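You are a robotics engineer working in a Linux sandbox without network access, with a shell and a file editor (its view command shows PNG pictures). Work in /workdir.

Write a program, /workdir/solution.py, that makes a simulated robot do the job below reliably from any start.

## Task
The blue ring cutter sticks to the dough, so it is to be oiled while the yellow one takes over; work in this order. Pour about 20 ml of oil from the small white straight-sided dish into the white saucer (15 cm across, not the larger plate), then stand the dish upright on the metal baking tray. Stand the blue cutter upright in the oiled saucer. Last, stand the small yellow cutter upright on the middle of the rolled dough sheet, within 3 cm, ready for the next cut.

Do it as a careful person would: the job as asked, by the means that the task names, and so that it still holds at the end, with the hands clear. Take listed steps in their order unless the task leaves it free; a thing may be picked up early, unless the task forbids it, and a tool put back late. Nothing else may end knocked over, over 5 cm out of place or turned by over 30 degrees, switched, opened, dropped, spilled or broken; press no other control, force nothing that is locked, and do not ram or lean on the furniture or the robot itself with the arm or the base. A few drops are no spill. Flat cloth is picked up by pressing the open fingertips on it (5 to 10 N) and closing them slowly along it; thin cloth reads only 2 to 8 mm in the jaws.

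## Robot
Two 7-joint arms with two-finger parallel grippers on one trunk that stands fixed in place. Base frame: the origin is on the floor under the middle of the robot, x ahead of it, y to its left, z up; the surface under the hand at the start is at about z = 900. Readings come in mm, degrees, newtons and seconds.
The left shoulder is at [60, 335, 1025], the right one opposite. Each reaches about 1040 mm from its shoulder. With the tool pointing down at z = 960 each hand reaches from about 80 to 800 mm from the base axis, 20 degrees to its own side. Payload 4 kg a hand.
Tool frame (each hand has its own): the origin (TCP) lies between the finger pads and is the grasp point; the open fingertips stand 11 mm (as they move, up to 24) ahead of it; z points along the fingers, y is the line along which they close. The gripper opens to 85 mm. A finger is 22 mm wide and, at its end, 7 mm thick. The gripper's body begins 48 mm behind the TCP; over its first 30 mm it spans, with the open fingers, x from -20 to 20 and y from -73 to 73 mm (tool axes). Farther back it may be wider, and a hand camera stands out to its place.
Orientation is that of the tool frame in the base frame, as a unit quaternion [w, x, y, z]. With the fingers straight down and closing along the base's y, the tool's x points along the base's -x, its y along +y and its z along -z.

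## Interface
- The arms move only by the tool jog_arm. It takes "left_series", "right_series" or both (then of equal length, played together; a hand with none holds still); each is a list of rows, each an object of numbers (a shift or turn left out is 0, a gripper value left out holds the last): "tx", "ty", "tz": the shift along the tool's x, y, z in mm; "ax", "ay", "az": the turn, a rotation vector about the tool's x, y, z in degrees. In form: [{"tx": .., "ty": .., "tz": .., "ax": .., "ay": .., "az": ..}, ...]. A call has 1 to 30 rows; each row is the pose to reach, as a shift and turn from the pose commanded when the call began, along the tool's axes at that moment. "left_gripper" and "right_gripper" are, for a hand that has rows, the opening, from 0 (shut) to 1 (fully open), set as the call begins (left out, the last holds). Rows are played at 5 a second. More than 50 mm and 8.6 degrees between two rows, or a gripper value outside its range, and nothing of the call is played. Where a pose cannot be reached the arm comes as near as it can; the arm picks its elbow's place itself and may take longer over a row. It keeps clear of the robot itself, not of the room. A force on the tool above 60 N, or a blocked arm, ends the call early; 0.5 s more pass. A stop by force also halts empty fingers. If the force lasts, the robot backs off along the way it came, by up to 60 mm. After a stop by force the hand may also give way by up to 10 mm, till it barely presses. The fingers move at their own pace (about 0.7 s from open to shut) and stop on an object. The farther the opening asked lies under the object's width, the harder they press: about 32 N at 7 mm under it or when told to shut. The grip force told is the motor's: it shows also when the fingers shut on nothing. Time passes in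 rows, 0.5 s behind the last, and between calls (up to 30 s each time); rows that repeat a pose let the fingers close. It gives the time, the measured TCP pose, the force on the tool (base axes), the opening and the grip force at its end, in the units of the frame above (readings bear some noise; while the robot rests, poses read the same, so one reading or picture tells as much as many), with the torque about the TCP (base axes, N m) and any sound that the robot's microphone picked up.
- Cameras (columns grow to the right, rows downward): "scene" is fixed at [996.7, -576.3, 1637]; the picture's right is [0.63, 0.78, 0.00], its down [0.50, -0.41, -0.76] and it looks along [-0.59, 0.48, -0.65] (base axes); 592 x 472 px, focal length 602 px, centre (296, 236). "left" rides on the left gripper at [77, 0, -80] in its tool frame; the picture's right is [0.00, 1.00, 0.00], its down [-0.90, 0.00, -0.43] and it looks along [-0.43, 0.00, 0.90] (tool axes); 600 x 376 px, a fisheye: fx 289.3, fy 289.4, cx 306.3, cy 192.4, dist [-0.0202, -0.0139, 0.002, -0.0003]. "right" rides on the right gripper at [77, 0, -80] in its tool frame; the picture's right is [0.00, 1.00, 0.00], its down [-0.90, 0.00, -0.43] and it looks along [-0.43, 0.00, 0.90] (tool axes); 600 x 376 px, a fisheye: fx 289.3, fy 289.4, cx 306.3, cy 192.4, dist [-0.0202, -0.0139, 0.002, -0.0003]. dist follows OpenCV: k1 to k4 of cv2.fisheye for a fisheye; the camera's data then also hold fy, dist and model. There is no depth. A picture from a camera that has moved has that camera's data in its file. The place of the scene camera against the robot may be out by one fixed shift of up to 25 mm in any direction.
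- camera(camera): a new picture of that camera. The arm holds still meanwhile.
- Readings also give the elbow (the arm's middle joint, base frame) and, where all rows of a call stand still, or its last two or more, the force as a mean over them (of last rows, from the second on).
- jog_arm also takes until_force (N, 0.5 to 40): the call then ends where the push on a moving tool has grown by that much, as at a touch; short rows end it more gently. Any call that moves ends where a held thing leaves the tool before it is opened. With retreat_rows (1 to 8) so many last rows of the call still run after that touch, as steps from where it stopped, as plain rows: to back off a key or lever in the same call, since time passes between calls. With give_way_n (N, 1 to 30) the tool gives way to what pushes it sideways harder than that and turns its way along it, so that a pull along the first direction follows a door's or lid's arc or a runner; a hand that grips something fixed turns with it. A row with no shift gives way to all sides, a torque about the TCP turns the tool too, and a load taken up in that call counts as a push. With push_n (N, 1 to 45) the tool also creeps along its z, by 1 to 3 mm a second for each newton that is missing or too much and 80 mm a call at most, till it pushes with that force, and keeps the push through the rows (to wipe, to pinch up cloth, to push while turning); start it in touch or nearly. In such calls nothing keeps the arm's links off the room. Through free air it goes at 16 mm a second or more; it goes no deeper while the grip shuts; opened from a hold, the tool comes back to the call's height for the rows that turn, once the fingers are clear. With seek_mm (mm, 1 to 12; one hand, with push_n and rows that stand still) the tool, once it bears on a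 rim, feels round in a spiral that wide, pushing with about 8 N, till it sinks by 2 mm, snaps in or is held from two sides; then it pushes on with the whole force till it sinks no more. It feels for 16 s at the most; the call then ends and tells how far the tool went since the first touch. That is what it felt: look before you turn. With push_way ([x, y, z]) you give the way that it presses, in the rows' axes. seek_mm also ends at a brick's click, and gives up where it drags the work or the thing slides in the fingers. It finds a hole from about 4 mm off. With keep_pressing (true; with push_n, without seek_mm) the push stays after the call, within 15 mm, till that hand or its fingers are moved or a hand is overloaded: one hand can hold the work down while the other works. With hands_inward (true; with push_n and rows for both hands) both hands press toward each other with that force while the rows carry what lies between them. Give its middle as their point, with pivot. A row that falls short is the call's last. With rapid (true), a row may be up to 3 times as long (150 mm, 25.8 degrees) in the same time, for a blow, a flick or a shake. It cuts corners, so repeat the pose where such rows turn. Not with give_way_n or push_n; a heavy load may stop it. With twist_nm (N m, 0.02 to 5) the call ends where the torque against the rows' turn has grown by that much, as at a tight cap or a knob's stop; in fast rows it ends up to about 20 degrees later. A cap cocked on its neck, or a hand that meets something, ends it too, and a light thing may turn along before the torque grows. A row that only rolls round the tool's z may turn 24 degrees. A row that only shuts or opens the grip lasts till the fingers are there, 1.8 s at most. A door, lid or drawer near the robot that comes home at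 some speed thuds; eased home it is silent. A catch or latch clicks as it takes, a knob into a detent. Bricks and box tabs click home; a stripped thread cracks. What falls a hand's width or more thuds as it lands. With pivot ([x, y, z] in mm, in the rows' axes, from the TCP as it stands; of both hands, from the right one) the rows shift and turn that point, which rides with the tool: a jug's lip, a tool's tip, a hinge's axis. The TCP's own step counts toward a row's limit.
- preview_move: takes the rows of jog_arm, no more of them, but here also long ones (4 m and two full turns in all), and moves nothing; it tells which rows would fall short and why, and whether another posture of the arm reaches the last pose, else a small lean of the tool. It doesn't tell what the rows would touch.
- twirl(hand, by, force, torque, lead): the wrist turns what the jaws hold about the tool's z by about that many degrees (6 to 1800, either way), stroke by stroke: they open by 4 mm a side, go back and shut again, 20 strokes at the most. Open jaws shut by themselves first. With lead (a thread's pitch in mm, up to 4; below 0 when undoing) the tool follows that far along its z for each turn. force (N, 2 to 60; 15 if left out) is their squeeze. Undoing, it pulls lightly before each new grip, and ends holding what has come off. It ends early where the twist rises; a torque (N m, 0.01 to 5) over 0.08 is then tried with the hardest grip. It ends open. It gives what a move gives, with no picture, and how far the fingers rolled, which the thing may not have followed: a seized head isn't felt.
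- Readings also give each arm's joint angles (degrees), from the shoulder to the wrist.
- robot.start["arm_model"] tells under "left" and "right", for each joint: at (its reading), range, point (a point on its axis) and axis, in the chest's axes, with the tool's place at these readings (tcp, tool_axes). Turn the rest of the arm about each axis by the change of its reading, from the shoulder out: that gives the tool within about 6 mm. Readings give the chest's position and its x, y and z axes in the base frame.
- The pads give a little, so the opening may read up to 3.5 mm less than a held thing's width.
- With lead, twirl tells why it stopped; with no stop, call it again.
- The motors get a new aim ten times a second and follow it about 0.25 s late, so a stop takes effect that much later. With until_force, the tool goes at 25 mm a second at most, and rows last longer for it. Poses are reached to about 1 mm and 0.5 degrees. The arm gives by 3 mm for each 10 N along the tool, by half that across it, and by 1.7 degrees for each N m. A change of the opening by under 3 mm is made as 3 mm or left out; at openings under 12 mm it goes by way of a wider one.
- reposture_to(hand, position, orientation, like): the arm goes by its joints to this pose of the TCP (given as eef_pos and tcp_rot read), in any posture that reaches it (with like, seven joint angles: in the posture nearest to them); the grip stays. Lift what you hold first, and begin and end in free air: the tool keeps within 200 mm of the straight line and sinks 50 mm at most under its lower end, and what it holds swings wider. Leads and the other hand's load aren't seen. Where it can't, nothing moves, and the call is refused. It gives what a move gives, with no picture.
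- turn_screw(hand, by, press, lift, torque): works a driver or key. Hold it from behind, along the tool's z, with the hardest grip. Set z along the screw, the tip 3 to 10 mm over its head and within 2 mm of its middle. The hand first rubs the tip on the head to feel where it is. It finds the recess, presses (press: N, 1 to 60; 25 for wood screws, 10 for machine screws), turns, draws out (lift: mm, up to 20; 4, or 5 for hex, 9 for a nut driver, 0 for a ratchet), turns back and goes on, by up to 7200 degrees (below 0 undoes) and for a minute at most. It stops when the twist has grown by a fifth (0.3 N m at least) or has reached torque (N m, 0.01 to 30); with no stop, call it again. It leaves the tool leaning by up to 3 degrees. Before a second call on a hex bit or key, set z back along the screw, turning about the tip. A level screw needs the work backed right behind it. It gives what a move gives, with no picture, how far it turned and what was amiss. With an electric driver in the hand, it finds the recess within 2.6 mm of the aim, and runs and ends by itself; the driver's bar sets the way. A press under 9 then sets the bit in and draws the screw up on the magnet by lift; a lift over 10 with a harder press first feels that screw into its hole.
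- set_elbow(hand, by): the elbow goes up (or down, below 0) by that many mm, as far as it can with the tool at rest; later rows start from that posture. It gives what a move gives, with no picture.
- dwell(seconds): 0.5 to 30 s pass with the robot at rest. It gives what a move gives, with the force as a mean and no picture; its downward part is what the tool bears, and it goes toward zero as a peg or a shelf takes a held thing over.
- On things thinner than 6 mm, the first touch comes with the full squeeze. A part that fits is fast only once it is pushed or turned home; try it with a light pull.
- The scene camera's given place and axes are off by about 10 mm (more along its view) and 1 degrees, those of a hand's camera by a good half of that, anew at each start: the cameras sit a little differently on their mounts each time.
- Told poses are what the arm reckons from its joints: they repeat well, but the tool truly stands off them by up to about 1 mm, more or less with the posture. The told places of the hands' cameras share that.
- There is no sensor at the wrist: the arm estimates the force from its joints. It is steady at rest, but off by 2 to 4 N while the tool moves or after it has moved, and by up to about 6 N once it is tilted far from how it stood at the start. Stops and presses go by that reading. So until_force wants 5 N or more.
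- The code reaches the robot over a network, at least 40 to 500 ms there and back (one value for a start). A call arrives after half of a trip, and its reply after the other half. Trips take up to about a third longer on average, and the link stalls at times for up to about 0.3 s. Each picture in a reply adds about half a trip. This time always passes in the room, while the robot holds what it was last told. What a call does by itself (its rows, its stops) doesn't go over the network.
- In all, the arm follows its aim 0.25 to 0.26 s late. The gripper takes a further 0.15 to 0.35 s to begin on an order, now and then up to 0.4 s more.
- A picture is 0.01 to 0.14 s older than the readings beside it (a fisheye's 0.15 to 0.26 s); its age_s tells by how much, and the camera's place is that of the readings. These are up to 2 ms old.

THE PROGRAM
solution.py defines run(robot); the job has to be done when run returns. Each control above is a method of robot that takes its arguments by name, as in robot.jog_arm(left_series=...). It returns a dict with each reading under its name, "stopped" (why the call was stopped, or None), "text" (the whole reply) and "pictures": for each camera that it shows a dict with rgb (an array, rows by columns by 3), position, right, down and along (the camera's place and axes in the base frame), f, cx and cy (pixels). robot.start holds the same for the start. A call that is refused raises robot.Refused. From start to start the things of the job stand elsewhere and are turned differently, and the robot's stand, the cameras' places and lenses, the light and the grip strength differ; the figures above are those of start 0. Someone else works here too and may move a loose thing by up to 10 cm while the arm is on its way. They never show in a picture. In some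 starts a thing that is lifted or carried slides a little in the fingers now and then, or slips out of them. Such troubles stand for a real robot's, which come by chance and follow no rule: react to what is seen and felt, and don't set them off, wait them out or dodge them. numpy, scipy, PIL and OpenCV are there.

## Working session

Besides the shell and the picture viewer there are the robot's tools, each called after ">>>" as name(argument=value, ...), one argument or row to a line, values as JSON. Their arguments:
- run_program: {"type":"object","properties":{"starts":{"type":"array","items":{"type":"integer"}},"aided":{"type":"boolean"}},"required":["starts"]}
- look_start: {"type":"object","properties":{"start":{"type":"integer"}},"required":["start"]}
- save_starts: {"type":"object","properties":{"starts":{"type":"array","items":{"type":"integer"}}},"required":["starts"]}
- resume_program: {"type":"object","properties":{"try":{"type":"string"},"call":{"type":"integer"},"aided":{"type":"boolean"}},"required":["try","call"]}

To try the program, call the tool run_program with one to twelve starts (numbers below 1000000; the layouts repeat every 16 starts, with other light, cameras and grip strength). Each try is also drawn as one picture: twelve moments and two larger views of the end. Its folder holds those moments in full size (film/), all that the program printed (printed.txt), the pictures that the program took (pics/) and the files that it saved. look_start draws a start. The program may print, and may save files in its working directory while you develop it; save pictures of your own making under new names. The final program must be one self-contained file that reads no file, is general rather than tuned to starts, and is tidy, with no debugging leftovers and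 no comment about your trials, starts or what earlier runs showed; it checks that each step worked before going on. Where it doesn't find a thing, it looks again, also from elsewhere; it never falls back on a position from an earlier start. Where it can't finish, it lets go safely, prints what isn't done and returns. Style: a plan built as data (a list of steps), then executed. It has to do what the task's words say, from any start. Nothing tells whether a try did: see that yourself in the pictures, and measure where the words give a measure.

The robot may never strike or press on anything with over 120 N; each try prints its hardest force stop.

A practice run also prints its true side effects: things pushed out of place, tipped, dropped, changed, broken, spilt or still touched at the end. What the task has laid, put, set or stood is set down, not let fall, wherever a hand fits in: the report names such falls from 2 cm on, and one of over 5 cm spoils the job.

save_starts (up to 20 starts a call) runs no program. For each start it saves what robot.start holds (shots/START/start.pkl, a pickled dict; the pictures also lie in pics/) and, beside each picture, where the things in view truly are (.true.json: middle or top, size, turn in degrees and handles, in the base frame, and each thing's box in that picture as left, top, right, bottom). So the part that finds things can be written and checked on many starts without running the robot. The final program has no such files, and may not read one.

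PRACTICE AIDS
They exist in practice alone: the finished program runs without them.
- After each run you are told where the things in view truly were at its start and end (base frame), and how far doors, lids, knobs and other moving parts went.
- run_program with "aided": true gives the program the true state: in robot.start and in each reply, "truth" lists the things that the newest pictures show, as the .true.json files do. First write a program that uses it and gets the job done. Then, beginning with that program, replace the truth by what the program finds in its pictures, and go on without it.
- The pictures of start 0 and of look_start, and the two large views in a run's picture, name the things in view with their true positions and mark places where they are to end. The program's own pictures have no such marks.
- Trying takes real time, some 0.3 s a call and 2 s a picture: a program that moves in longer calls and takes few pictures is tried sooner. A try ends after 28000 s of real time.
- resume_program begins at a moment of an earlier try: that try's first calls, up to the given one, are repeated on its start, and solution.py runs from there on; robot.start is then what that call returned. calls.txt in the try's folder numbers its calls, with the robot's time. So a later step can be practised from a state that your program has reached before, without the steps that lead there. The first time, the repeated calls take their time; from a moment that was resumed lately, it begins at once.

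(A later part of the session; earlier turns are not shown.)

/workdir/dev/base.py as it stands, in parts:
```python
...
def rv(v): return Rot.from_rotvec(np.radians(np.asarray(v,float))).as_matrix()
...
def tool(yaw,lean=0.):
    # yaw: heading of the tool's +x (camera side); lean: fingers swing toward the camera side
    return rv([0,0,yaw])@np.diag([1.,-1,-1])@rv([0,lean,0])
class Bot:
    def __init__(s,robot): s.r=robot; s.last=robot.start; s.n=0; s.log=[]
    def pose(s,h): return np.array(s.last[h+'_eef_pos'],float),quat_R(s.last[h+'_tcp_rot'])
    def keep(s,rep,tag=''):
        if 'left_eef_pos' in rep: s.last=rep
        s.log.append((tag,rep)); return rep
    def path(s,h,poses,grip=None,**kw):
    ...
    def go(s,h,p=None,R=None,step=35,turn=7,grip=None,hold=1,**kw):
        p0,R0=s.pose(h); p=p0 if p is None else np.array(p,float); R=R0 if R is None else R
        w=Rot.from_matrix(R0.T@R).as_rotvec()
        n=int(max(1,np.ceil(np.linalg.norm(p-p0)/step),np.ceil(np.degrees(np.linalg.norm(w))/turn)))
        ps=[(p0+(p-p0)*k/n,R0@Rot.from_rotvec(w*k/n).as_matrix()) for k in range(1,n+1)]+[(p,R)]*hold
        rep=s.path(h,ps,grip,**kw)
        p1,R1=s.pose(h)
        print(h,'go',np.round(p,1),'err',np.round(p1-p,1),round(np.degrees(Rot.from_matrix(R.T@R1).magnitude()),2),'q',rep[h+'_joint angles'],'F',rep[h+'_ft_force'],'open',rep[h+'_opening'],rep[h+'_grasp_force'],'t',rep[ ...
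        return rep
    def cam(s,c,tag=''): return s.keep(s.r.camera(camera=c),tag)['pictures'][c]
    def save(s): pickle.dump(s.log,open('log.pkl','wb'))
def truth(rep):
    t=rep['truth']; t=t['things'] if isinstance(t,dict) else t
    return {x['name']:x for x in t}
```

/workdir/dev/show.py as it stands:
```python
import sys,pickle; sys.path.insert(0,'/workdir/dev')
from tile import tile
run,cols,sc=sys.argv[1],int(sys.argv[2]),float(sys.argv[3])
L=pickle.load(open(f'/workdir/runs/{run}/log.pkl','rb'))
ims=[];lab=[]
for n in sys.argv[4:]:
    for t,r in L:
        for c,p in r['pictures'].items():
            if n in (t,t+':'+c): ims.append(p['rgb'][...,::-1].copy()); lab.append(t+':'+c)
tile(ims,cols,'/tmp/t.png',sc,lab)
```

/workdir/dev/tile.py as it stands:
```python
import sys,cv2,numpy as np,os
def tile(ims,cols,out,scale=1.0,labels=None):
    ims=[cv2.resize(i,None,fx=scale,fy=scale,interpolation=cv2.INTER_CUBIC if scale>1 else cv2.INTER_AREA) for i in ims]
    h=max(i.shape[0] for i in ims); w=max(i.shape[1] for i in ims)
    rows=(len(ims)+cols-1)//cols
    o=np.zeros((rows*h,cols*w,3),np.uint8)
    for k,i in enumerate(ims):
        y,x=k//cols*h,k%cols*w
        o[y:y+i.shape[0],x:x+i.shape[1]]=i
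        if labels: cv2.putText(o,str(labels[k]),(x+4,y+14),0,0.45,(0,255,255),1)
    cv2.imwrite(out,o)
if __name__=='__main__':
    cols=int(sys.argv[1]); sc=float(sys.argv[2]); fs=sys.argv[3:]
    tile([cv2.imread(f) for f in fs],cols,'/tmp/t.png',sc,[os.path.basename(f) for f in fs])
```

View /tmp/t.png

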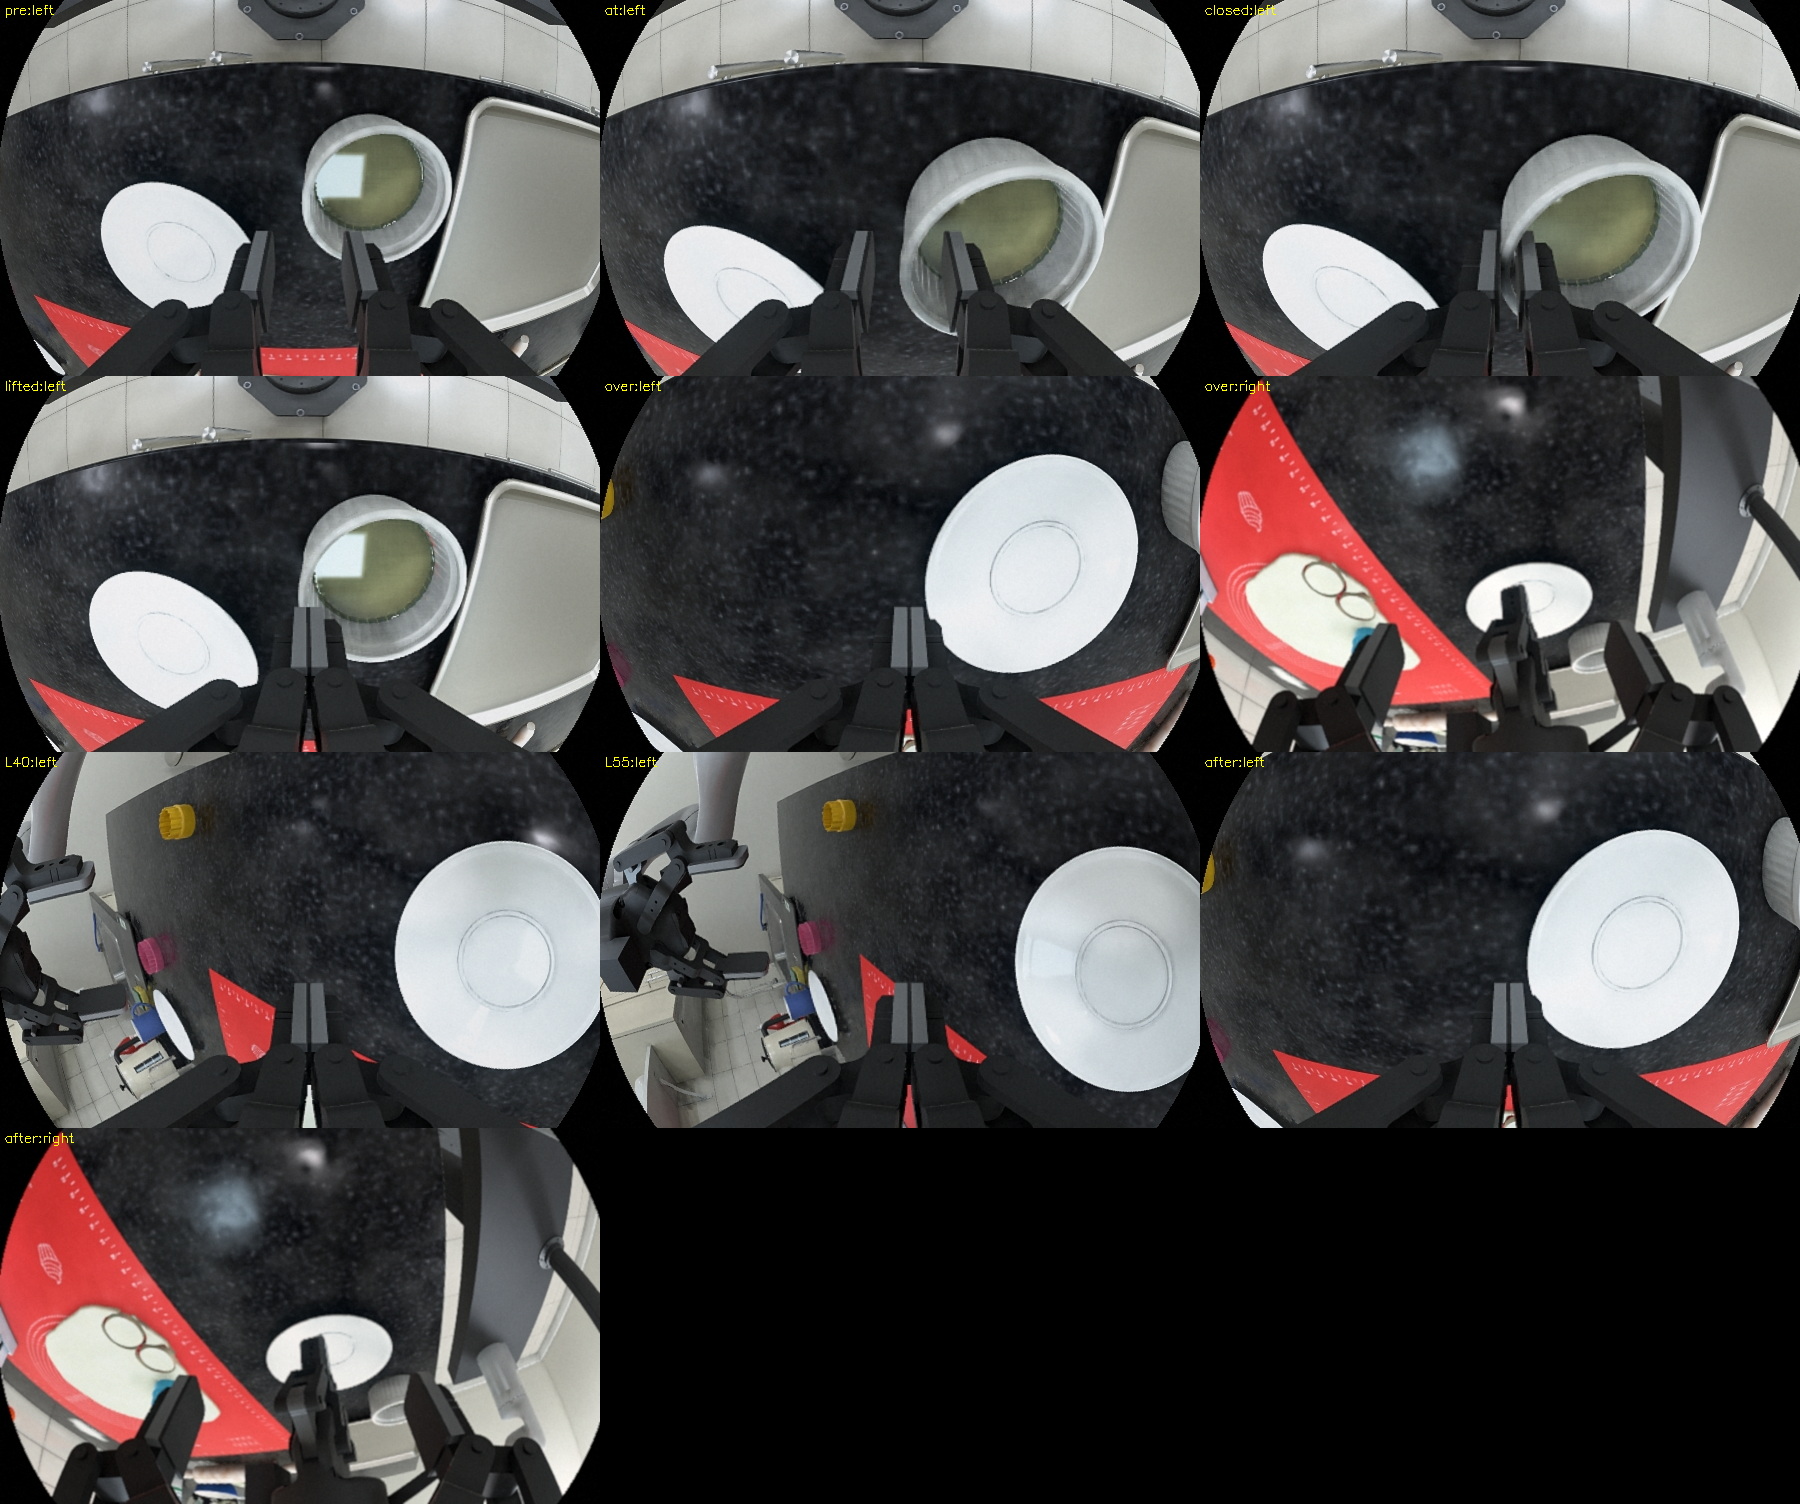

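```bash
cd /workdir; sed -i "s/        print(h,'go'/        if s.verbose: print(h,'go'/; s/s.n=0; s.log=\[\]/s.n=0; s.log=[]; s.verbose=True/" dev/base.py; cat > dev/e3.py <<'E'
def run(robot):
    b=Bot(robot); b.verbose=False
    T=truth(robot.start)
    d=np.array(T['oil dish']['centre']); sa=np.array(T['saucer']['centre'])
    b.go('right',[400,-400,1150])
    for z,tilt in ((951,0),(946,0),(941,0),(946,7),(951,0)):
        g=np.array([d[0],d[1]-41.,z]); R=rv([tilt,0,0])@tool(180)
        b.go('left',g+[0,0,60],R,grip=0.3)
        b.go('left',g,R,step=15,hold=2)
        r=b.go('left',g,R,grip=0,hold=4); b.cam('left',f'c{z}_{tilt}')
        t=truth(b.log[-1][1])['oil dish']
        print('grip',z,tilt,r['left_eef_pos'],r['left_opening'],r['left_grasp_force'],t['centre'],t['tilt'])
        for dz in (6,12,20,35):
            r=b.go('left',g+[0,0,dz],R,step=4,hold=2); b.cam('left',f'l{z}_{tilt}_{dz}')
            t=truth(b.log[-1][1])['oil dish']
            print('   ',dz,r['left_eef_pos'],r['left_opening'],r['left_grasp_force'],r['left_ft_force'],r['left_wrist_torque'],t['centre'],t['tilt'],t['foot_top_z'])
            if r['left_opening']<1: break
        if r['left_opening']>1:
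            r=b.keep(robot.dwell(seconds=10)); b.cam('left'); t=truth(b.log[-1][1])['oil dish']; print('    dwell',r['left_opening'],r['left_ft_force'],t['centre'],t['tilt'],t['foot_top_z'])
            b.go('left',g+[0,0,1],R,step=4)
        b.go('left',grip=0.3,hold=4); b.go('left',g+[0,0,60],R); b.cam('left')
        d=np.array(truth(b.log[-1][1])['oil dish']['centre'])
    b.save()
E
cat dev/base.py dev/e3.py > solution.py
```

```text
(no output)
```

>>> run_program(
  starts=[0],
  aided=true,
)

```text
start 0: the program ran to its end; ended at 148 s after 91 calls; force stops 0; side effects: none; picture: runs/004_start0/film.png
truly, at the start (base frame, mm): oil dish middle [386.0, 60.0, 923.0], turned -172.0 degrees; saucer middle [459.0, -92.0, 910.0], turned 2.0 degrees; baking tray middle [455.0, 320.0, 909.0], turned -90.0 degrees; round dough cutter middle [702.0, -82.0, 925.0], turned -83.0 degrees; small dough cutter middle [382.0, -464.0, 917.0], turned -57.0 degrees; dough sheet middle [789.0, -116.0, 904.0]; dough scrap middle [652.0, -195.0, 904.0]; dough round middle [674.0, -154.0, 906.0]
truly, at the end (base frame, mm): oil dish middle [381.0, 53.0, 923.0], turned -172.0 degrees; saucer middle [459.0, -92.0, 910.0], turned 2.0 degrees; baking tray middle [455.0, 320.0, 909.0], turned -90.0 degrees; round dough cutter middle [702.0, -82.0, 925.0], turned -83.0 degrees; small dough cutter middle [382.0, -464.0, 917.0], turned -57.0 degrees; dough sheet middle [789.0, -116.0, 904.0]; dough round middle [674.0, -154.0, 906.0]; dough scrap middle [652.0, -195.0, 904.0]; dough round middle [684.0, -214.0, 905.0]
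truly, parts that move: left table cupboard door turns from 0 (shut) to 108 (open) degrees: 0 at the start, 0 to 0 on the way, 0 at the end
, 18.8, 985.8] 6.8 31.5 [1.6, 0.7, -3.1] [-0.45, 0.13, 0.2] [385.0, 59.0, 948.0] 3 [921.0, 974.0]
    dwell 6.8 [1.6, 0.6, -3.0] [385.0, 59.0, 948.0] 3 [921.0, 974.0]
grip 946 0 [385.7, 17.3, 947.9] 6.8 32.0 [385.0, 58.0, 924.0] 1
    6 [384.7, 16.8, 950.4] 6.5 31.9 [0.3, -0.4, -0.2] [0.03, 0.0, 0.21] [384.0, 56.0, 925.0] 3 [900.0, 951.0]
    12 [385.4, 16.5, 957.5] 6.5 32.1 [0.4, 0.8, -3.7] [-0.39, -0.05, 0.11] [385.0, 56.0, 932.0] 4 [905.0, 958.0]
    20 [384.2, 17.1, 965.8] 6.5 31.8 [-0.7, 0.8, -3.2] [-0.34, -0.14, 0.1] [384.0, 57.0, 940.0] 3 [914.0, 966.0]
    35 [385.3, 16.5, 981.5] 6.5 31.7 [1.5, -0.7, -2.7] [-0.21, 0.22, 0.18] [385.0, 56.0, 954.0] 4 [927.0, 980.0]
    dwell 6.5 [1.6, -0.7, -2.7] [385.0, 56.0, 954.0] 4 [927.0, 980.0]
grip 941 0 [384.7, 15.8, 943.1] 6.8 31.8 [384.0, 56.0, 924.0] 2
    6 [384.0, 14.6, 945.3] 6.5 31.5 [0.5, 2.2, -0.7] [-0.18, -0.15, 0.14] [383.0, 54.0, 925.0] 3 [899.0, 951.0]
    12 [383.8, 14.3, 952.4] 6.5 32.3 [0.3, -0.1, -2.0] [-0.39, -0.2, 0.24] [383.0, 54.0, 932.0] 4 [905.0, 959.0]
    20 [384.0, 15.4, 961.5] 6.5 32.0 [0.0, -0.1, -2.1] [-0.32, -0.21, 0.14] [383.0, 55.0, 941.0] 4 [914.0, 967.0]
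    35 [384.2, 15.3, 976.1] 6.5 31.8 [0.9, 0.5, -2.0] [-0.38, -0.01, 0.12] [383.0, 55.0, 955.0] 4 [929.0, 982.0]
    dwell 6.5 [1.0, 0.5, -2.1] [383.0, 55.0, 955.0] 4 [928.0, 981.0]
grip 946 7 [382.7, 12.6, 946.5] 6.5 31.9 [382.0, 55.0, 925.0] 3
    6 [382.8, 12.8, 951.5] 6.5 31.7 [0.4, -0.2, -4.2] [-0.22, 0.06, 0.05] [382.0, 55.0, 930.0] 3 [904.0, 955.0]
    12 [383.1, 12.7, 958.6] 6.5 32.2 [0.3, 0.5, -2.3] [-0.36, 0.16, 0.13] [382.0, 56.0, 937.0] 3 [912.0, 963.0]
    20 [383.4, 13.2, 965.8] 6.5 32.2 [1.3, -0.2, -2.9] [-0.28, 0.31, 0.18] [383.0, 56.0, 945.0] 3 [919.0, 970.0]
    35 [383.1, 13.4, 981.6] 6.5 32.1 [2.2, 0.3, -3.4] [-0.28, 0.37, 0.22] [382.0, 56.0, 960.0] 3 [935.0, 986.0]
    dwell 6.5 [2.2, 0.4, -3.5] [382.0, 56.0, 960.0] 3 [934.0, 986.0]
grip 951 0 [382.2, 13.6, 952.4] 6.8 31.6 [382.0, 54.0, 924.0] 1
    6 [382.3, 12.5, 955.4] 6.8 31.8 [0.3, 0.4, -0.6] [-0.37, 0.03, 0.18] [382.0, 52.0, 925.0] 3 [900.0, 951.0]
    12 [381.3, 13.2, 963.7] 6.8 32.0 [2.4, 0.7, -1.8] [-0.51, 0.21, 0.0] [381.0, 53.0, 933.0] 4 [907.0, 959.0]
    20 [382.2, 12.8, 970.7] 6.8 31.8 [0.7, -0.2, -2.5] [-0.32, 0.09, 0.01] [382.0, 53.0, 941.0] 3 [915.0, 967.0]
    35 [381.8, 12.7, 985.4] 6.8 31.6 [0.0, -0.5, -1.8] [-0.27, -0.07, 0.18] [381.0, 52.0, 955.0] 4 [929.0, 981.0]
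    dwell 6.8 [0.1, -0.5, -1.9] [381.0, 52.0, 955.0] 4 [929.0, 981.0]
```

```bash
cd /workdir; head -8 runs/004_start0/printed.txt; python3 dev/show.py 004_start0 3 1 c951_0 l951_0_35 l946_7_35 l941_0_35
```

```text
grip 951 0 [386.2, 19.0, 952.9] 7.2 31.6 [386.0, 59.0, 924.0] 1
    6 [385.6, 19.2, 956.5] 7.2 31.5 [1.1, 2.1, 0.5] [-0.02, 0.24, 0.27] [385.0, 60.0, 924.0] 1 [900.0, 947.0]
    12 [386.2, 19.1, 960.9] 6.8 31.7 [0.7, -1.4, -2.3] [-0.11, 0.05, 0.25] [386.0, 58.0, 926.0] 4 [899.0, 953.0]
    20 [386.5, 18.4, 972.1] 6.8 31.9 [1.7, -0.3, -2.2] [-0.17, 0.13, 0.15] [386.0, 58.0, 937.0] 3 [912.0, 963.0]
    35 [386.3, 18.8, 985.8] 6.8 31.5 [1.6, 0.7, -3.1] [-0.45, 0.13, 0.2] [385.0, 59.0, 948.0] 3 [921.0, 974.0]
    dwell 6.8 [1.6, 0.6, -3.0] [385.0, 59.0, 948.0] 3 [921.0, 974.0]
grip 946 0 [385.7, 17.3, 947.9] 6.8 32.0 [385.0, 58.0, 924.0] 1
    6 [384.7, 16.8, 950.4] 6.5 31.9 [0.3, -0.4, -0.2] [0.03, 0.0, 0.21] [384.0, 56.0, 925.0] 3 [900.0, 951.0]
```

View /tmp/t.png

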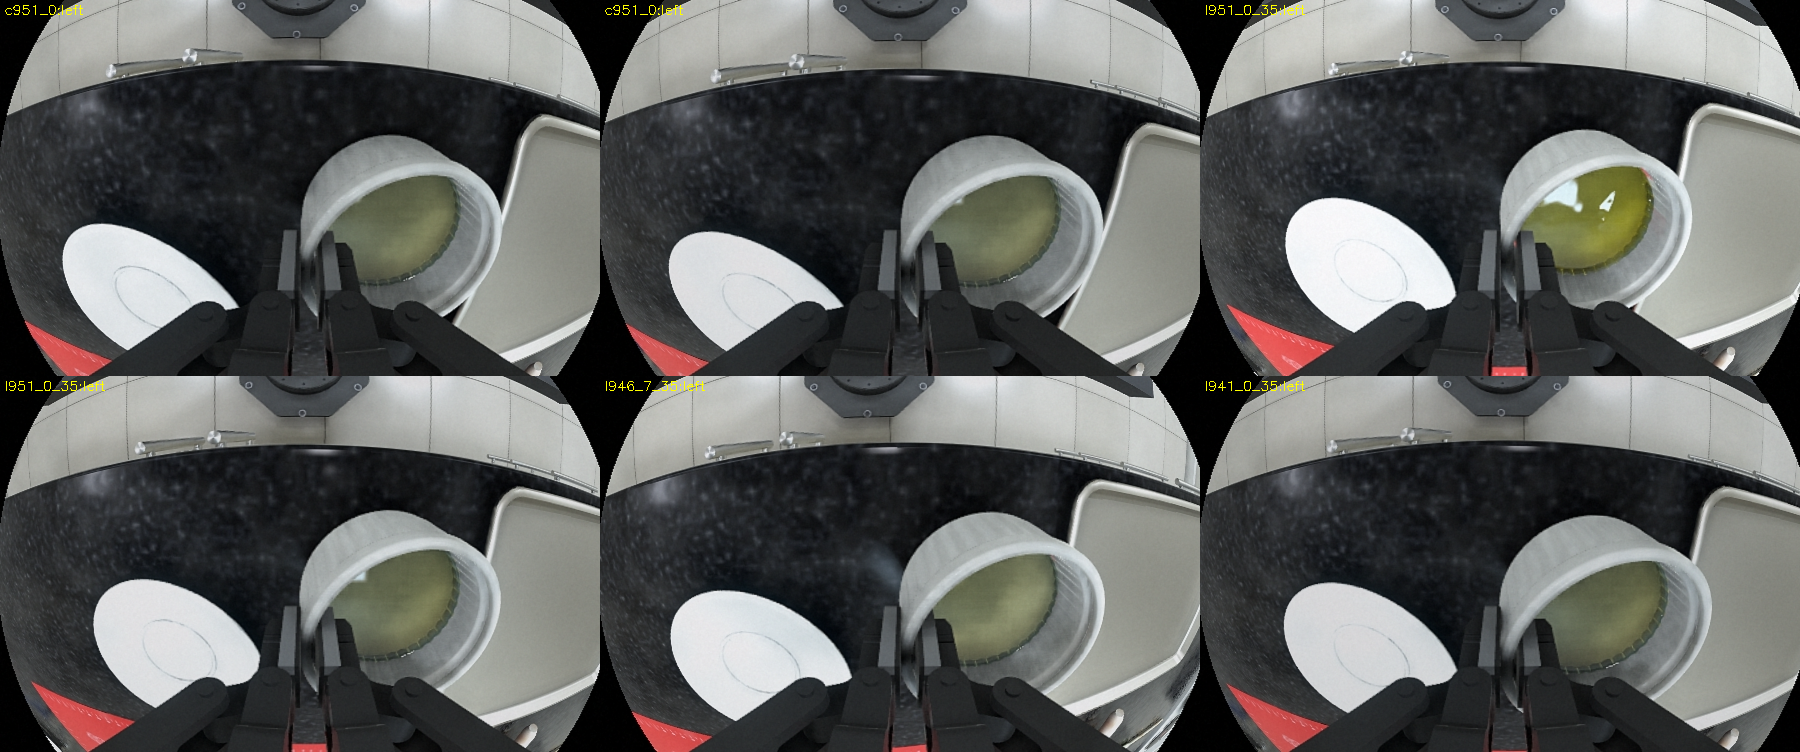

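```bash
cd /workdir; cat > dev/e2.py <<'E'
def run(robot):
    b=Bot(robot); b.verbose=False
    T=truth(robot.start)
    d=np.array(T['oil dish']['centre']); sa=np.array(T['saucer']['centre'])
    b.go('right',[sa[0]+20,sa[1]-250,1020],rv([20,0,0])@tool(180))
    b.cam('right','empty')
    R0=rv([3.7,0,0])@tool(180)
    for k in range(3):
        g=np.array([d[0],d[1]-42.,944])
        b.go('left',g+[0,0,60],R0,grip=0.3); b.cam('left','pre')
        b.go('left',g,R0,step=15,hold=2)
        r=b.go('left',g,R0,grip=0,hold=4); b.cam('left','closed')
        r=b.go('left',g+[0,0,30],R0,step=4,hold=3); b.cam('left','lifted')
        t=truth(b.log[-1][1])['oil dish']; print(r['left_eef_pos'],t)
        if r['left_opening']>2: break
        d=np.array(t['centre'])
    p,R=b.pose('left')
    lip0=np.array(t['centre'])+[0,43,23.]; off=p-lip0
    def pose(th):
        Q=rv([-th,0,0]); t=np.radians(th)
        lip=np.array([sa[0],sa[1],930+46*np.cos(t)])
        return lip+Q@off,Q@R0
    b.go('left',*pose(0),step=10); b.cam('left','over'); b.cam('right','over')
    th=0
    for nt in (20,30,34,37,40,43,46,49,52,55):
        b.path('left',[pose(a) for a in np.arange(th+1,nt+.1,1.)]); th=nt
        b.cam('right',f'R{th}a')
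        r=b.keep(robot.dwell(seconds=4))
        b.cam('left',f'L{th}'); b.cam('right',f'R{th}')
        t=truth(b.log[-1][1]).get('oil dish')
        print(th,r['left_eef_pos'],r['left_ft_force'],r['left_opening'],t,[k for k in r if 'sound' in k])
    b.path('left',[pose(a) for a in np.arange(th-2.5,-.1,-2.5)])
    b.cam('left','after'); b.cam('right','after')
    tr=np.array(T['baking tray']['centre'])
    b.go('left',[tr[0],tr[1]-41.5,985],R0,step=15)
    r=b.go('left',[tr[0],tr[1]-41.5,935],R0,step=3,until_force=6)
    print(r['text'])
    b.go('left',grip=0.3,hold=4)
    b.go('left',[tr[0],tr[1]-41.5,1020]); b.go('left',[tr[0]+20,tr[1],980],tool(180),grip=1); b.cam('left','end')
    b.go('right',[sa[0]+30,sa[1],1020],tool(180)); b.cam('right','endtop')
    b.save()
E
cat dev/base.py dev/e2.py > solution.py
```

```text
(no output)
```

>>> run_program(
  starts=[0],
  aided=true,
)

```text
start 0: the program ran to its end; ended at 108 s after 76 calls; force stops 0; side effects: none; picture: runs/005_start0/film.png
truly, at the start (base frame, mm): oil dish middle [386.0, 60.0, 923.0], turned -172.0 degrees; saucer middle [459.0, -92.0, 910.0], turned 2.0 degrees; baking tray middle [455.0, 320.0, 909.0], turned -90.0 degrees; round dough cutter middle [702.0, -82.0, 925.0], turned -83.0 degrees; small dough cutter middle [382.0, -464.0, 917.0], turned -57.0 degrees; dough sheet middle [789.0, -116.0, 904.0]; dough scrap middle [652.0, -195.0, 904.0]; dough round middle [674.0, -154.0, 906.0]
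truly, at the end (base frame, mm): oil dish middle [454.0, 320.0, 927.0], turned -175.0 degrees; saucer middle [459.0, -92.0, 910.0], turned 2.0 degrees; baking tray middle [455.0, 320.0, 909.0], turned -90.0 degrees; round dough cutter middle [702.0, -82.0, 925.0], turned -83.0 degrees; small dough cutter middle [382.0, -464.0, 917.0], turned -57.0 degrees; dough sheet middle [789.0, -116.0, 904.0]; dough scrap middle [652.0, -195.0, 904.0]; dough round middle [674.0, -154.0, 906.0]; dough round middle [684.0, -214.0, 905.0]; rolling pin middle [830.0, 340.0, 928.0], turned 2.0 degrees; silicone baking mat middle [850.0, -100.0, 900.0], its own corners [[599.0, 250.0, 900.0], [598.0, -450.0, 900.0], [1101.0, -450.0, 900.0], [1102.0, 250.0, 900.0]], 99% lying open
truly, parts that move: left table cupboard door turns from 0 (shut) to 108 (open) degrees: 0 at the start, 0 to 0 on the way, 0 at the end
'tilt': 34, 'foot_top_z': [926.0, 1018.0]} []
37 [460.0, -160.2, 1016.8] [1.7, -2.3, -0.6] 6.0 {'name': 'oil dish', 'centre': [459.0, -141.0, 974.0], 'size': [90.0, 88.0, 46.0], 'yaw': -176.0, 'tilt': 37, 'foot_top_z': [927.0, 1021.0]} []
40 [459.9, -157.1, 1018.7] [2.2, -2.1, -2.4] 6.0 {'name': 'oil dish', 'centre': [459.0, -140.0, 975.0], 'size': [90.0, 88.0, 46.0], 'yaw': -176.0, 'tilt': 40, 'foot_top_z': [927.0, 1024.0]} []
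43 [460.1, -153.5, 1020.3] [-0.1, -1.4, -1.5] 6.0 {'name': 'oil dish', 'centre': [459.0, -139.0, 976.0], 'size': [90.0, 88.0, 46.0], 'yaw': -176.0, 'tilt': 43, 'foot_top_z': [926.0, 1025.0]} []
46 [459.2, -151.7, 1021.7] [1.2, -2.2, -0.8] 6.0 {'name': 'oil dish', 'centre': [458.0, -139.0, 977.0], 'size': [90.0, 88.0, 46.0], 'yaw': -177.0, 'tilt': 46, 'foot_top_z': [926.0, 1027.0]} []
49 [460.5, -147.9, 1023.2] [1.2, -1.5, -1.7] 6.0 {'name': 'oil dish', 'centre': [459.0, -139.0, 977.0], 'size': [90.0, 88.0, 46.0], 'yaw': -177.0, 'tilt': 49, 'foot_top_z': [926.0, 1029.0]} []
52 [459.2, -144.7, 1023.7] [2.3, -1.2, -1.0] 6.0 {'name': 'oil dish', 'centre': [459.0, -137.0, 978.0], 'size': [90.0, 88.0, 46.0], 'yaw': -177.0, 'tilt': 52, 'foot_top_z': [926.0, 1029.0]} []
55 [460.0, -141.5, 1024.7] [1.4, -1.2, -0.3] 6.0 {'name': 'oil dish', 'centre': [459.0, -137.0, 978.0], 'size': [90.0, 88.0, 46.0], 'yaw': -177.0, 'tilt': 55, 'foot_top_z': [926.0, 1031.0]} []
STOP stopped in row 14 (left hand): the force on the tool changed by as much as was asked; the commanded pose now lies on the row's line, as far along as the tool got
clock: 100.8
left_eef_pos: [455.0, 278.1, 949.6]
left_tcp_rot: [-0.002, -0.003, 0.999, 0.032]
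left_ft_force: [2.0, 0.3, -2.2]
left_wrist_torque: [-0.35, 0.5, 0.18]
left_opening: 6.0
left_grasp_force: 31.1
left_joint angles: [-11.4, 21.5, -28.9, 102.2, 15.7, 61.0, 155.9]
left_elbow: [206.9, 366.0, 1418.1]
right_eef_pos: [479.4, -341.9, 1020.5]
right_tcp_rot: [0.0, -0.001, 0.985, 0.175]
right_ft_force: [-1.8, 1.3, -0.9]
right_wrist_torque: [-0.04, -0.43, -0.15]
right_opening: 85.2
right_grasp_force: 0.1
right_joint angles: [-54.4, 32.1, -62.0, 89.5, 8.3, 73.1, 174.5]
right_elbow: [181.1, -513.0, 1383.8]
left joints allow a turn about the tool's z of: [70.0, -360.0]
chest position: [-0.2, -0.1, 1024.7]
chest axes: [[1.0, 0.0, 0.0], [0.0, 1.0, 0.0], [0.0, 0.0, 1.0]]
stopped in row 14 (left hand): the force on the tool changed by as much as was asked; the commanded pose now lies on the row's line, as far along as the tool got
```

```bash
cd /workdir; head -5 runs/005_start0/printed.txt; python3 dev/show.py 005_start0 3 1 L30 L37 L40 L43 L46 L49 L52 L55 after:left R49 end endtop
```

```text
[385.9, 17.8, 972.9] {'name': 'oil dish', 'centre': [385.0, 59.0, 951.0], 'size': [90.0, 88.0, 46.0], 'yaw': -170.0, 'tilt': 1, 'foot_top_z': [928.0, 975.0]}
20 [459.8, -171.7, 1001.1] [1.8, 0.4, -1.9] 6.0 {'name': 'oil dish', 'centre': [459.0, -141.0, 966.0], 'size': [90.0, 88.0, 46.0], 'yaw': -175.0, 'tilt': 20, 'foot_top_z': [928.0, 1004.0]} []
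30 [459.9, -165.5, 1011.4] [0.5, -1.3, -0.7] 6.0 {'name': 'oil dish', 'centre': [459.0, -141.0, 972.0], 'size': [90.0, 88.0, 46.0], 'yaw': -176.0, 'tilt': 30, 'foot_top_z': [928.0, 1015.0]} []
34 [459.9, -162.3, 1013.8] [1.7, -1.5, -1.9] 6.0 {'name': 'oil dish', 'centre': [459.0, -141.0, 972.0], 'size': [90.0, 88.0, 46.0], 'yaw': -176.0, 'tilt': 34, 'foot_top_z': [926.0, 1018.0]} []
37 [460.0, -160.2, 1016.8] [1.7, -2.3, -0.6] 6.0 {'name': 'oil dish', 'centre': [459.0, -141.0, 974.0], 'size': [90.0, 88.0, 46.0], 'yaw': -176.0, 'tilt': 37, 'foot_top_z': [927.0, 1021.0]} []
```

View /tmp/t.png

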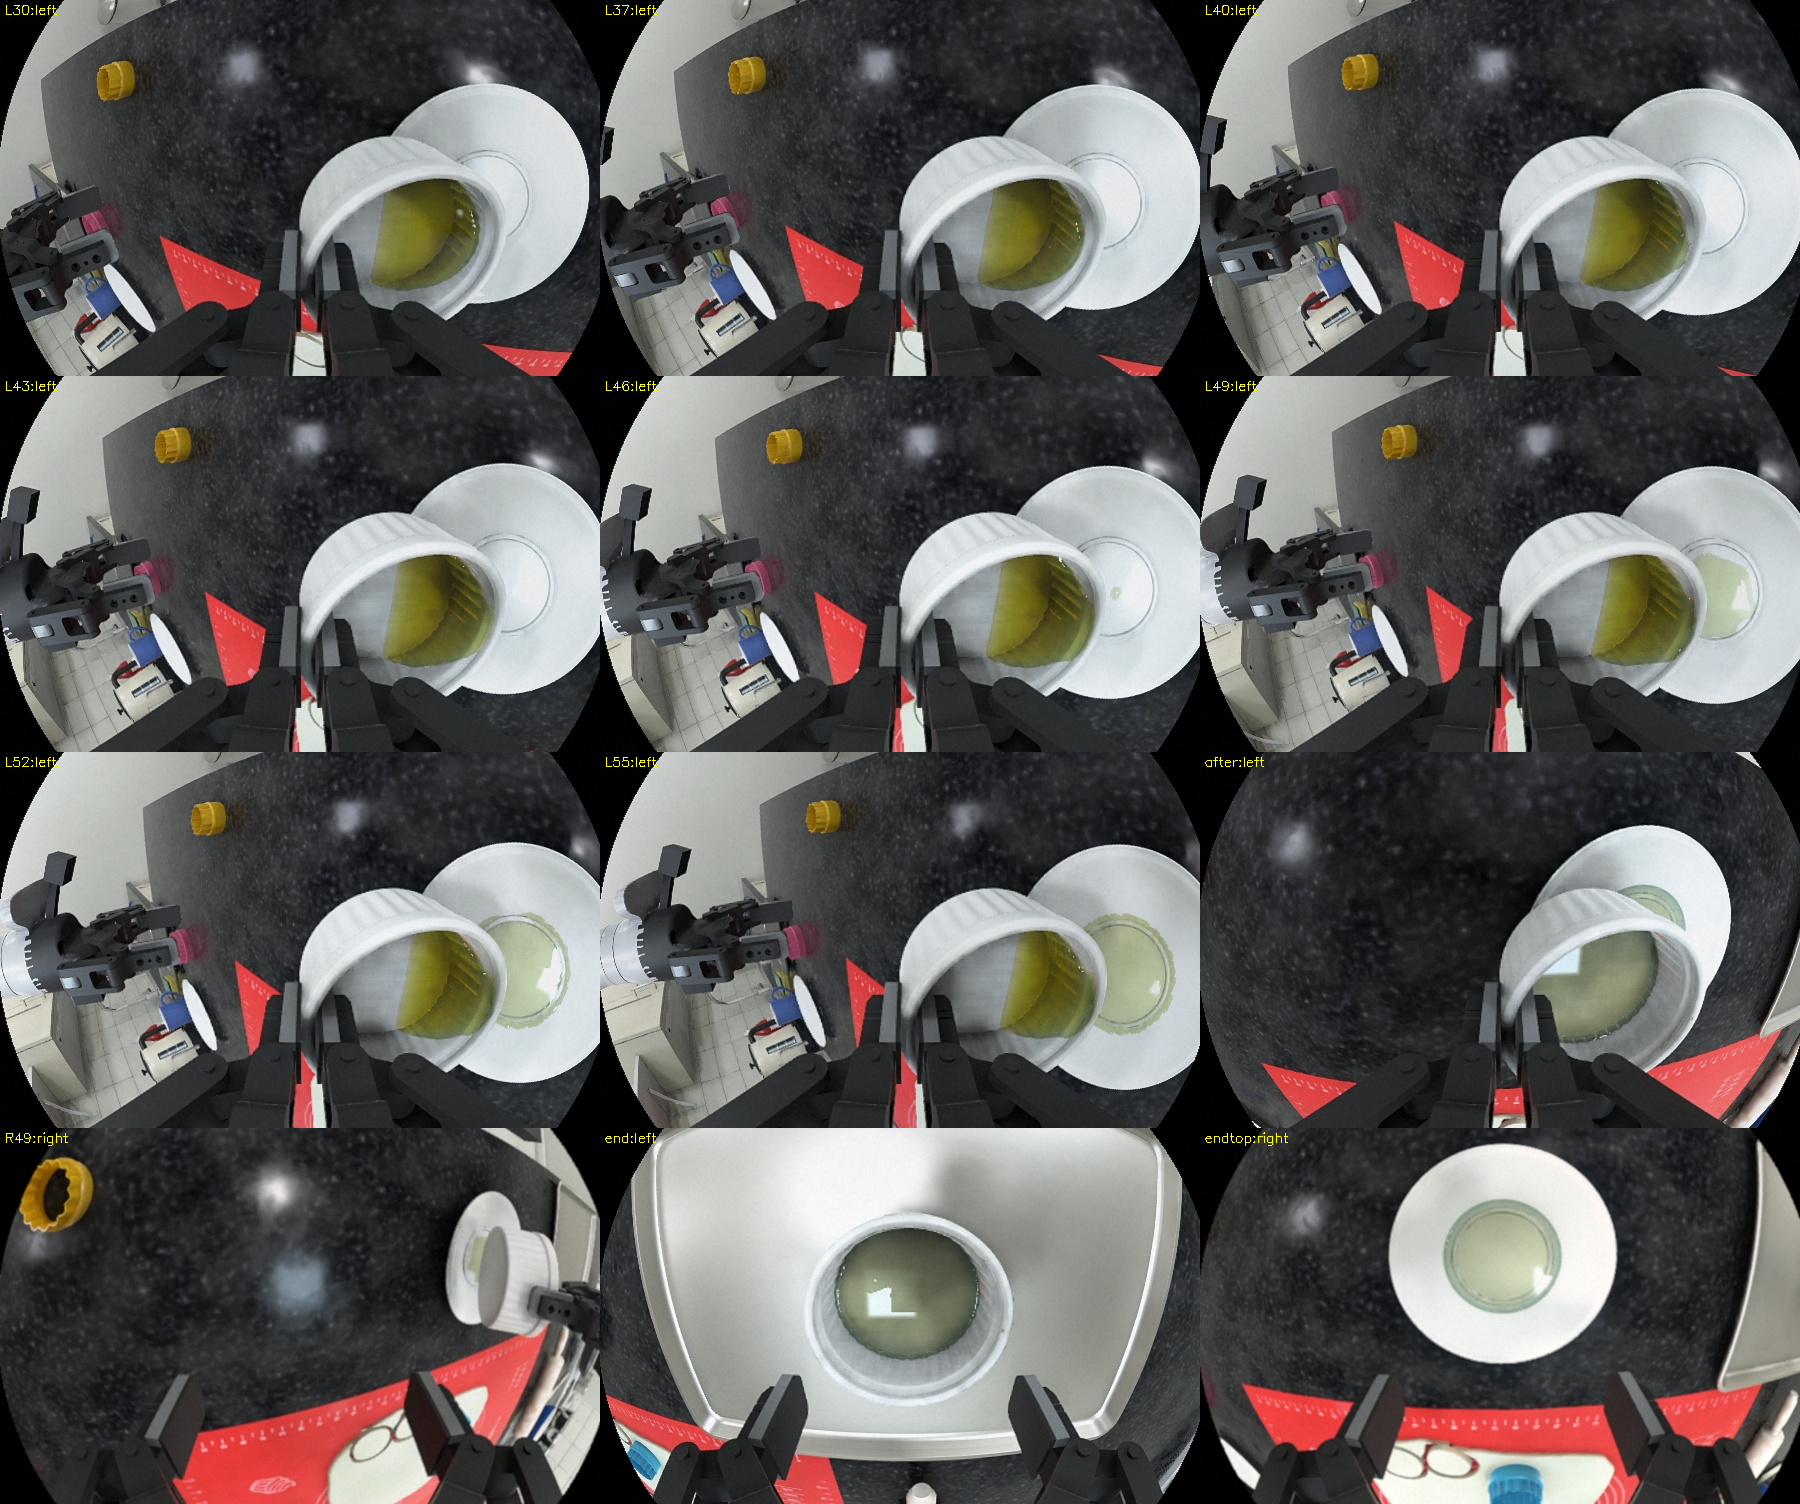

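```bash
cd /workdir; cat > dev/base.py <<'E'
import numpy as np, cv2, pickle, time
from scipy.spatial.transform import Rotation as Rot
UP=np.array([0.,0,1]); FLIP=np.diag([1.,-1,-1])
def quat_R(q): return Rot.from_quat([q[1],q[2],q[3],q[0]]).as_matrix()
def rv(v): return Rot.from_rotvec(np.radians(np.asarray(v,float))).as_matrix()
def wrap(a): return (a+180)%360-180
def tool(yaw,lean=0.,roll=0.):
    return rv([0,0,yaw])@rv([roll,0,0])@rv([0,-lean,0])@FLIP
def split(R):
    q=Rot.from_matrix(R@FLIP).as_quat(); yaw=np.degrees(2*np.arctan2(q[2],q[3]))
    return yaw,np.degrees(Rot.from_matrix(rv([0,0,-yaw])@R@FLIP).as_rotvec())
SH={'left':np.array([60,332,1025.]),'right':np.array([60,-332,1025.])}
def bearing(h,p): return np.degrees(np.arctan2(p[1]-SH[h][1],p[0]-SH[h][0]))
def joints(h,p,R):
    z=R[:,2]; w=p-309.5*z-SH[h]; d=np.linalg.norm(w); U,F=421.,314.
    c=(d*d-U*U-F*F)/(2*U*F)
    if abs(c)>=1: return None
    u=w/d; up=UP-u*u[2]; up/=np.linalg.norm(up); a=(d*d+U*U-F*F)/(2*d)
    f=(w-u*a-up*np.sqrt(U*U-a*a))/F
    return np.degrees([np.arccos(c),np.arccos(f@z),np.arctan2(f@R[:,1],f@R[:,0])])
def margin(h,p,R):
    j=joints(h,np.asarray(p,float),R)
    return -90 if j is None else min(j[0]-15,145-j[0],j[1]-10,117-j[1],175-abs(j[2]))
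class Bot:
    def __init__(s,robot): s.r=robot; s.last=robot.start; s.log=[('start',robot.start)]; s.verbose=False
    def pose(s,h): return np.array(s.last[h+'_eef_pos'],float),quat_R(s.last[h+'_tcp_rot'])
    def keep(s,rep,tag=''):
        if 'left_eef_pos' in rep: s.last=rep
        else: rep={**s.last,**rep}
        s.log.append((tag,rep)); return rep
    def path(s,h,poses,grip=None,**kw):
        rep=None
        for i in range(0,len(poses),22):
            p0,R0=s.pose(h); rows=[]
            for p,R in poses[i:i+22]:
                t=R0.T@(p-p0); a=np.degrees(Rot.from_matrix(R0.T@R).as_rotvec())
                rows.append(dict(zip(('tx','ty','tz','ax','ay','az'),map(float,[*t,*a]))))
            a={h+'_series':rows,**kw}
            if grip is not None: a[h+'_gripper']=grip
            rep=s.keep(s.r.jog_arm(**a),'jog')
            if rep['stopped']: print('STOP',rep['stopped']); break
        return rep
    def go(s,h,p=None,R=None,step=40,turn=7.5,grip=None,hold=1,**kw):
        p0,R0=s.pose(h); p=p0 if p is None else np.array(p,float); R=R0 if R is None else R
        y0,t0=split(R0); y1,t1=split(R)
        y0=bearing(h,p0)+wrap(y0-bearing(h,p0)); y1=bearing(h,p)+wrap(y1-bearing(h,p))
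        n=int(max(1,np.ceil(np.linalg.norm(p-p0)/step),np.ceil((abs(y1-y0)+np.linalg.norm(t1-t0))/turn)))
        ps=[(p0+(p-p0)*k/n,rv([0,0,y0+(y1-y0)*k/n])@rv(t0+(t1-t0)*k/n)@FLIP) for k in range(1,n+1)]+[(p,R)]*hold
        rep=s.path(h,ps,grip,**kw)
        p1,R1=s.pose(h); e=np.degrees(Rot.from_matrix(R.T@R1).magnitude())
        if s.verbose or np.linalg.norm(p1-p)>3 or e>1.5: print(h,'go',np.round(p,1),'err',np.round(p1-p,1),round(e,2),'q',rep[h+'_joint angles'],'model',np.round(joints(h,p,R) if joints(h,p,R) is not None else 0),'t',rep['clock'])
        return rep
    def cam(s,c,tag=''): return s.keep(s.r.camera(camera=c),tag)['pictures'][c]
    def save(s): pickle.dump(s.log,open('log.pkl','wb'))
def truth(rep):
    return {x['name']:x for x in rep['truth']}
def aim(target,R,dist,below=-8):
    a=np.radians(25.5+below); ray=np.array([-np.sin(a),0,np.cos(a)])
    return np.asarray(target,float)-R@(np.array([77,0,-80.])+ray*dist)
E
cat > dev/e4.py <<'E'
def run(robot):
    b=Bot(robot); b.verbose=True
    T=truth(robot.start)
    C={k:np.array(v['centre']) for k,v in T.items()}
    park={'left':[330,560,1180],'right':[330,-560,1180]}
    for h in ('left','right'):
        p,R=b.pose(h); b.go(h,p+[0,0,0],tool(bearing(h,p)+(-90 if h=='left' else 90))); b.go(h,park[h],tool(bearing(h,park[h]),10))
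    def views(h,name,specs):
        for k,(rel,lean,dist) in enumerate(specs):
            c=C[name]; R=tool(bearing(h,c)+rel,lean); p=aim(c,R,dist)
            if margin(h,p,R)<3: print('skip',name,rel,lean,margin(h,p,R)); continue
            q,_=b.pose(h)
            if k==0: b.go(h,[q[0],q[1],max(q[2],1020)])
            b.go(h,p,R,hold=2); b.cam(h,f'{name}|{h}|{k}')
    for h in ('left','right'):
        views(h,'saucer',[(-120,0,220),(-60,15,220),(0,25,220),(60,15,220),(120,0,220),(140,-15,200)])
        views(h,'oil dish',[(130,-15,180),(90,0,170),(30,15,170),(-30,15,170),(-90,0,170),(-130,-15,180)])
        if h=='right':
            views(h,'small dough cutter',[(-120,-15,170),(-60,0,160),(0,25,160),(60,0,160),(120,-15,170)])
            views(h,'round dough cutter',[(40,20,170),(0,30,170),(-40,20,170)])
            views(h,'dough sheet',[(0,35,330),(0,45,330)])
        else:
            views(h,'baking tray',[(0,15,330)])
        q,_=b.pose(h); b.go(h,[q[0],q[1],max(q[2],1020)]); b.go(h,park[h],tool(bearing(h,park[h]),10))
    b.save()
E
cat dev/base.py dev/e4.py > solution.py
```

```text
(no output)
```

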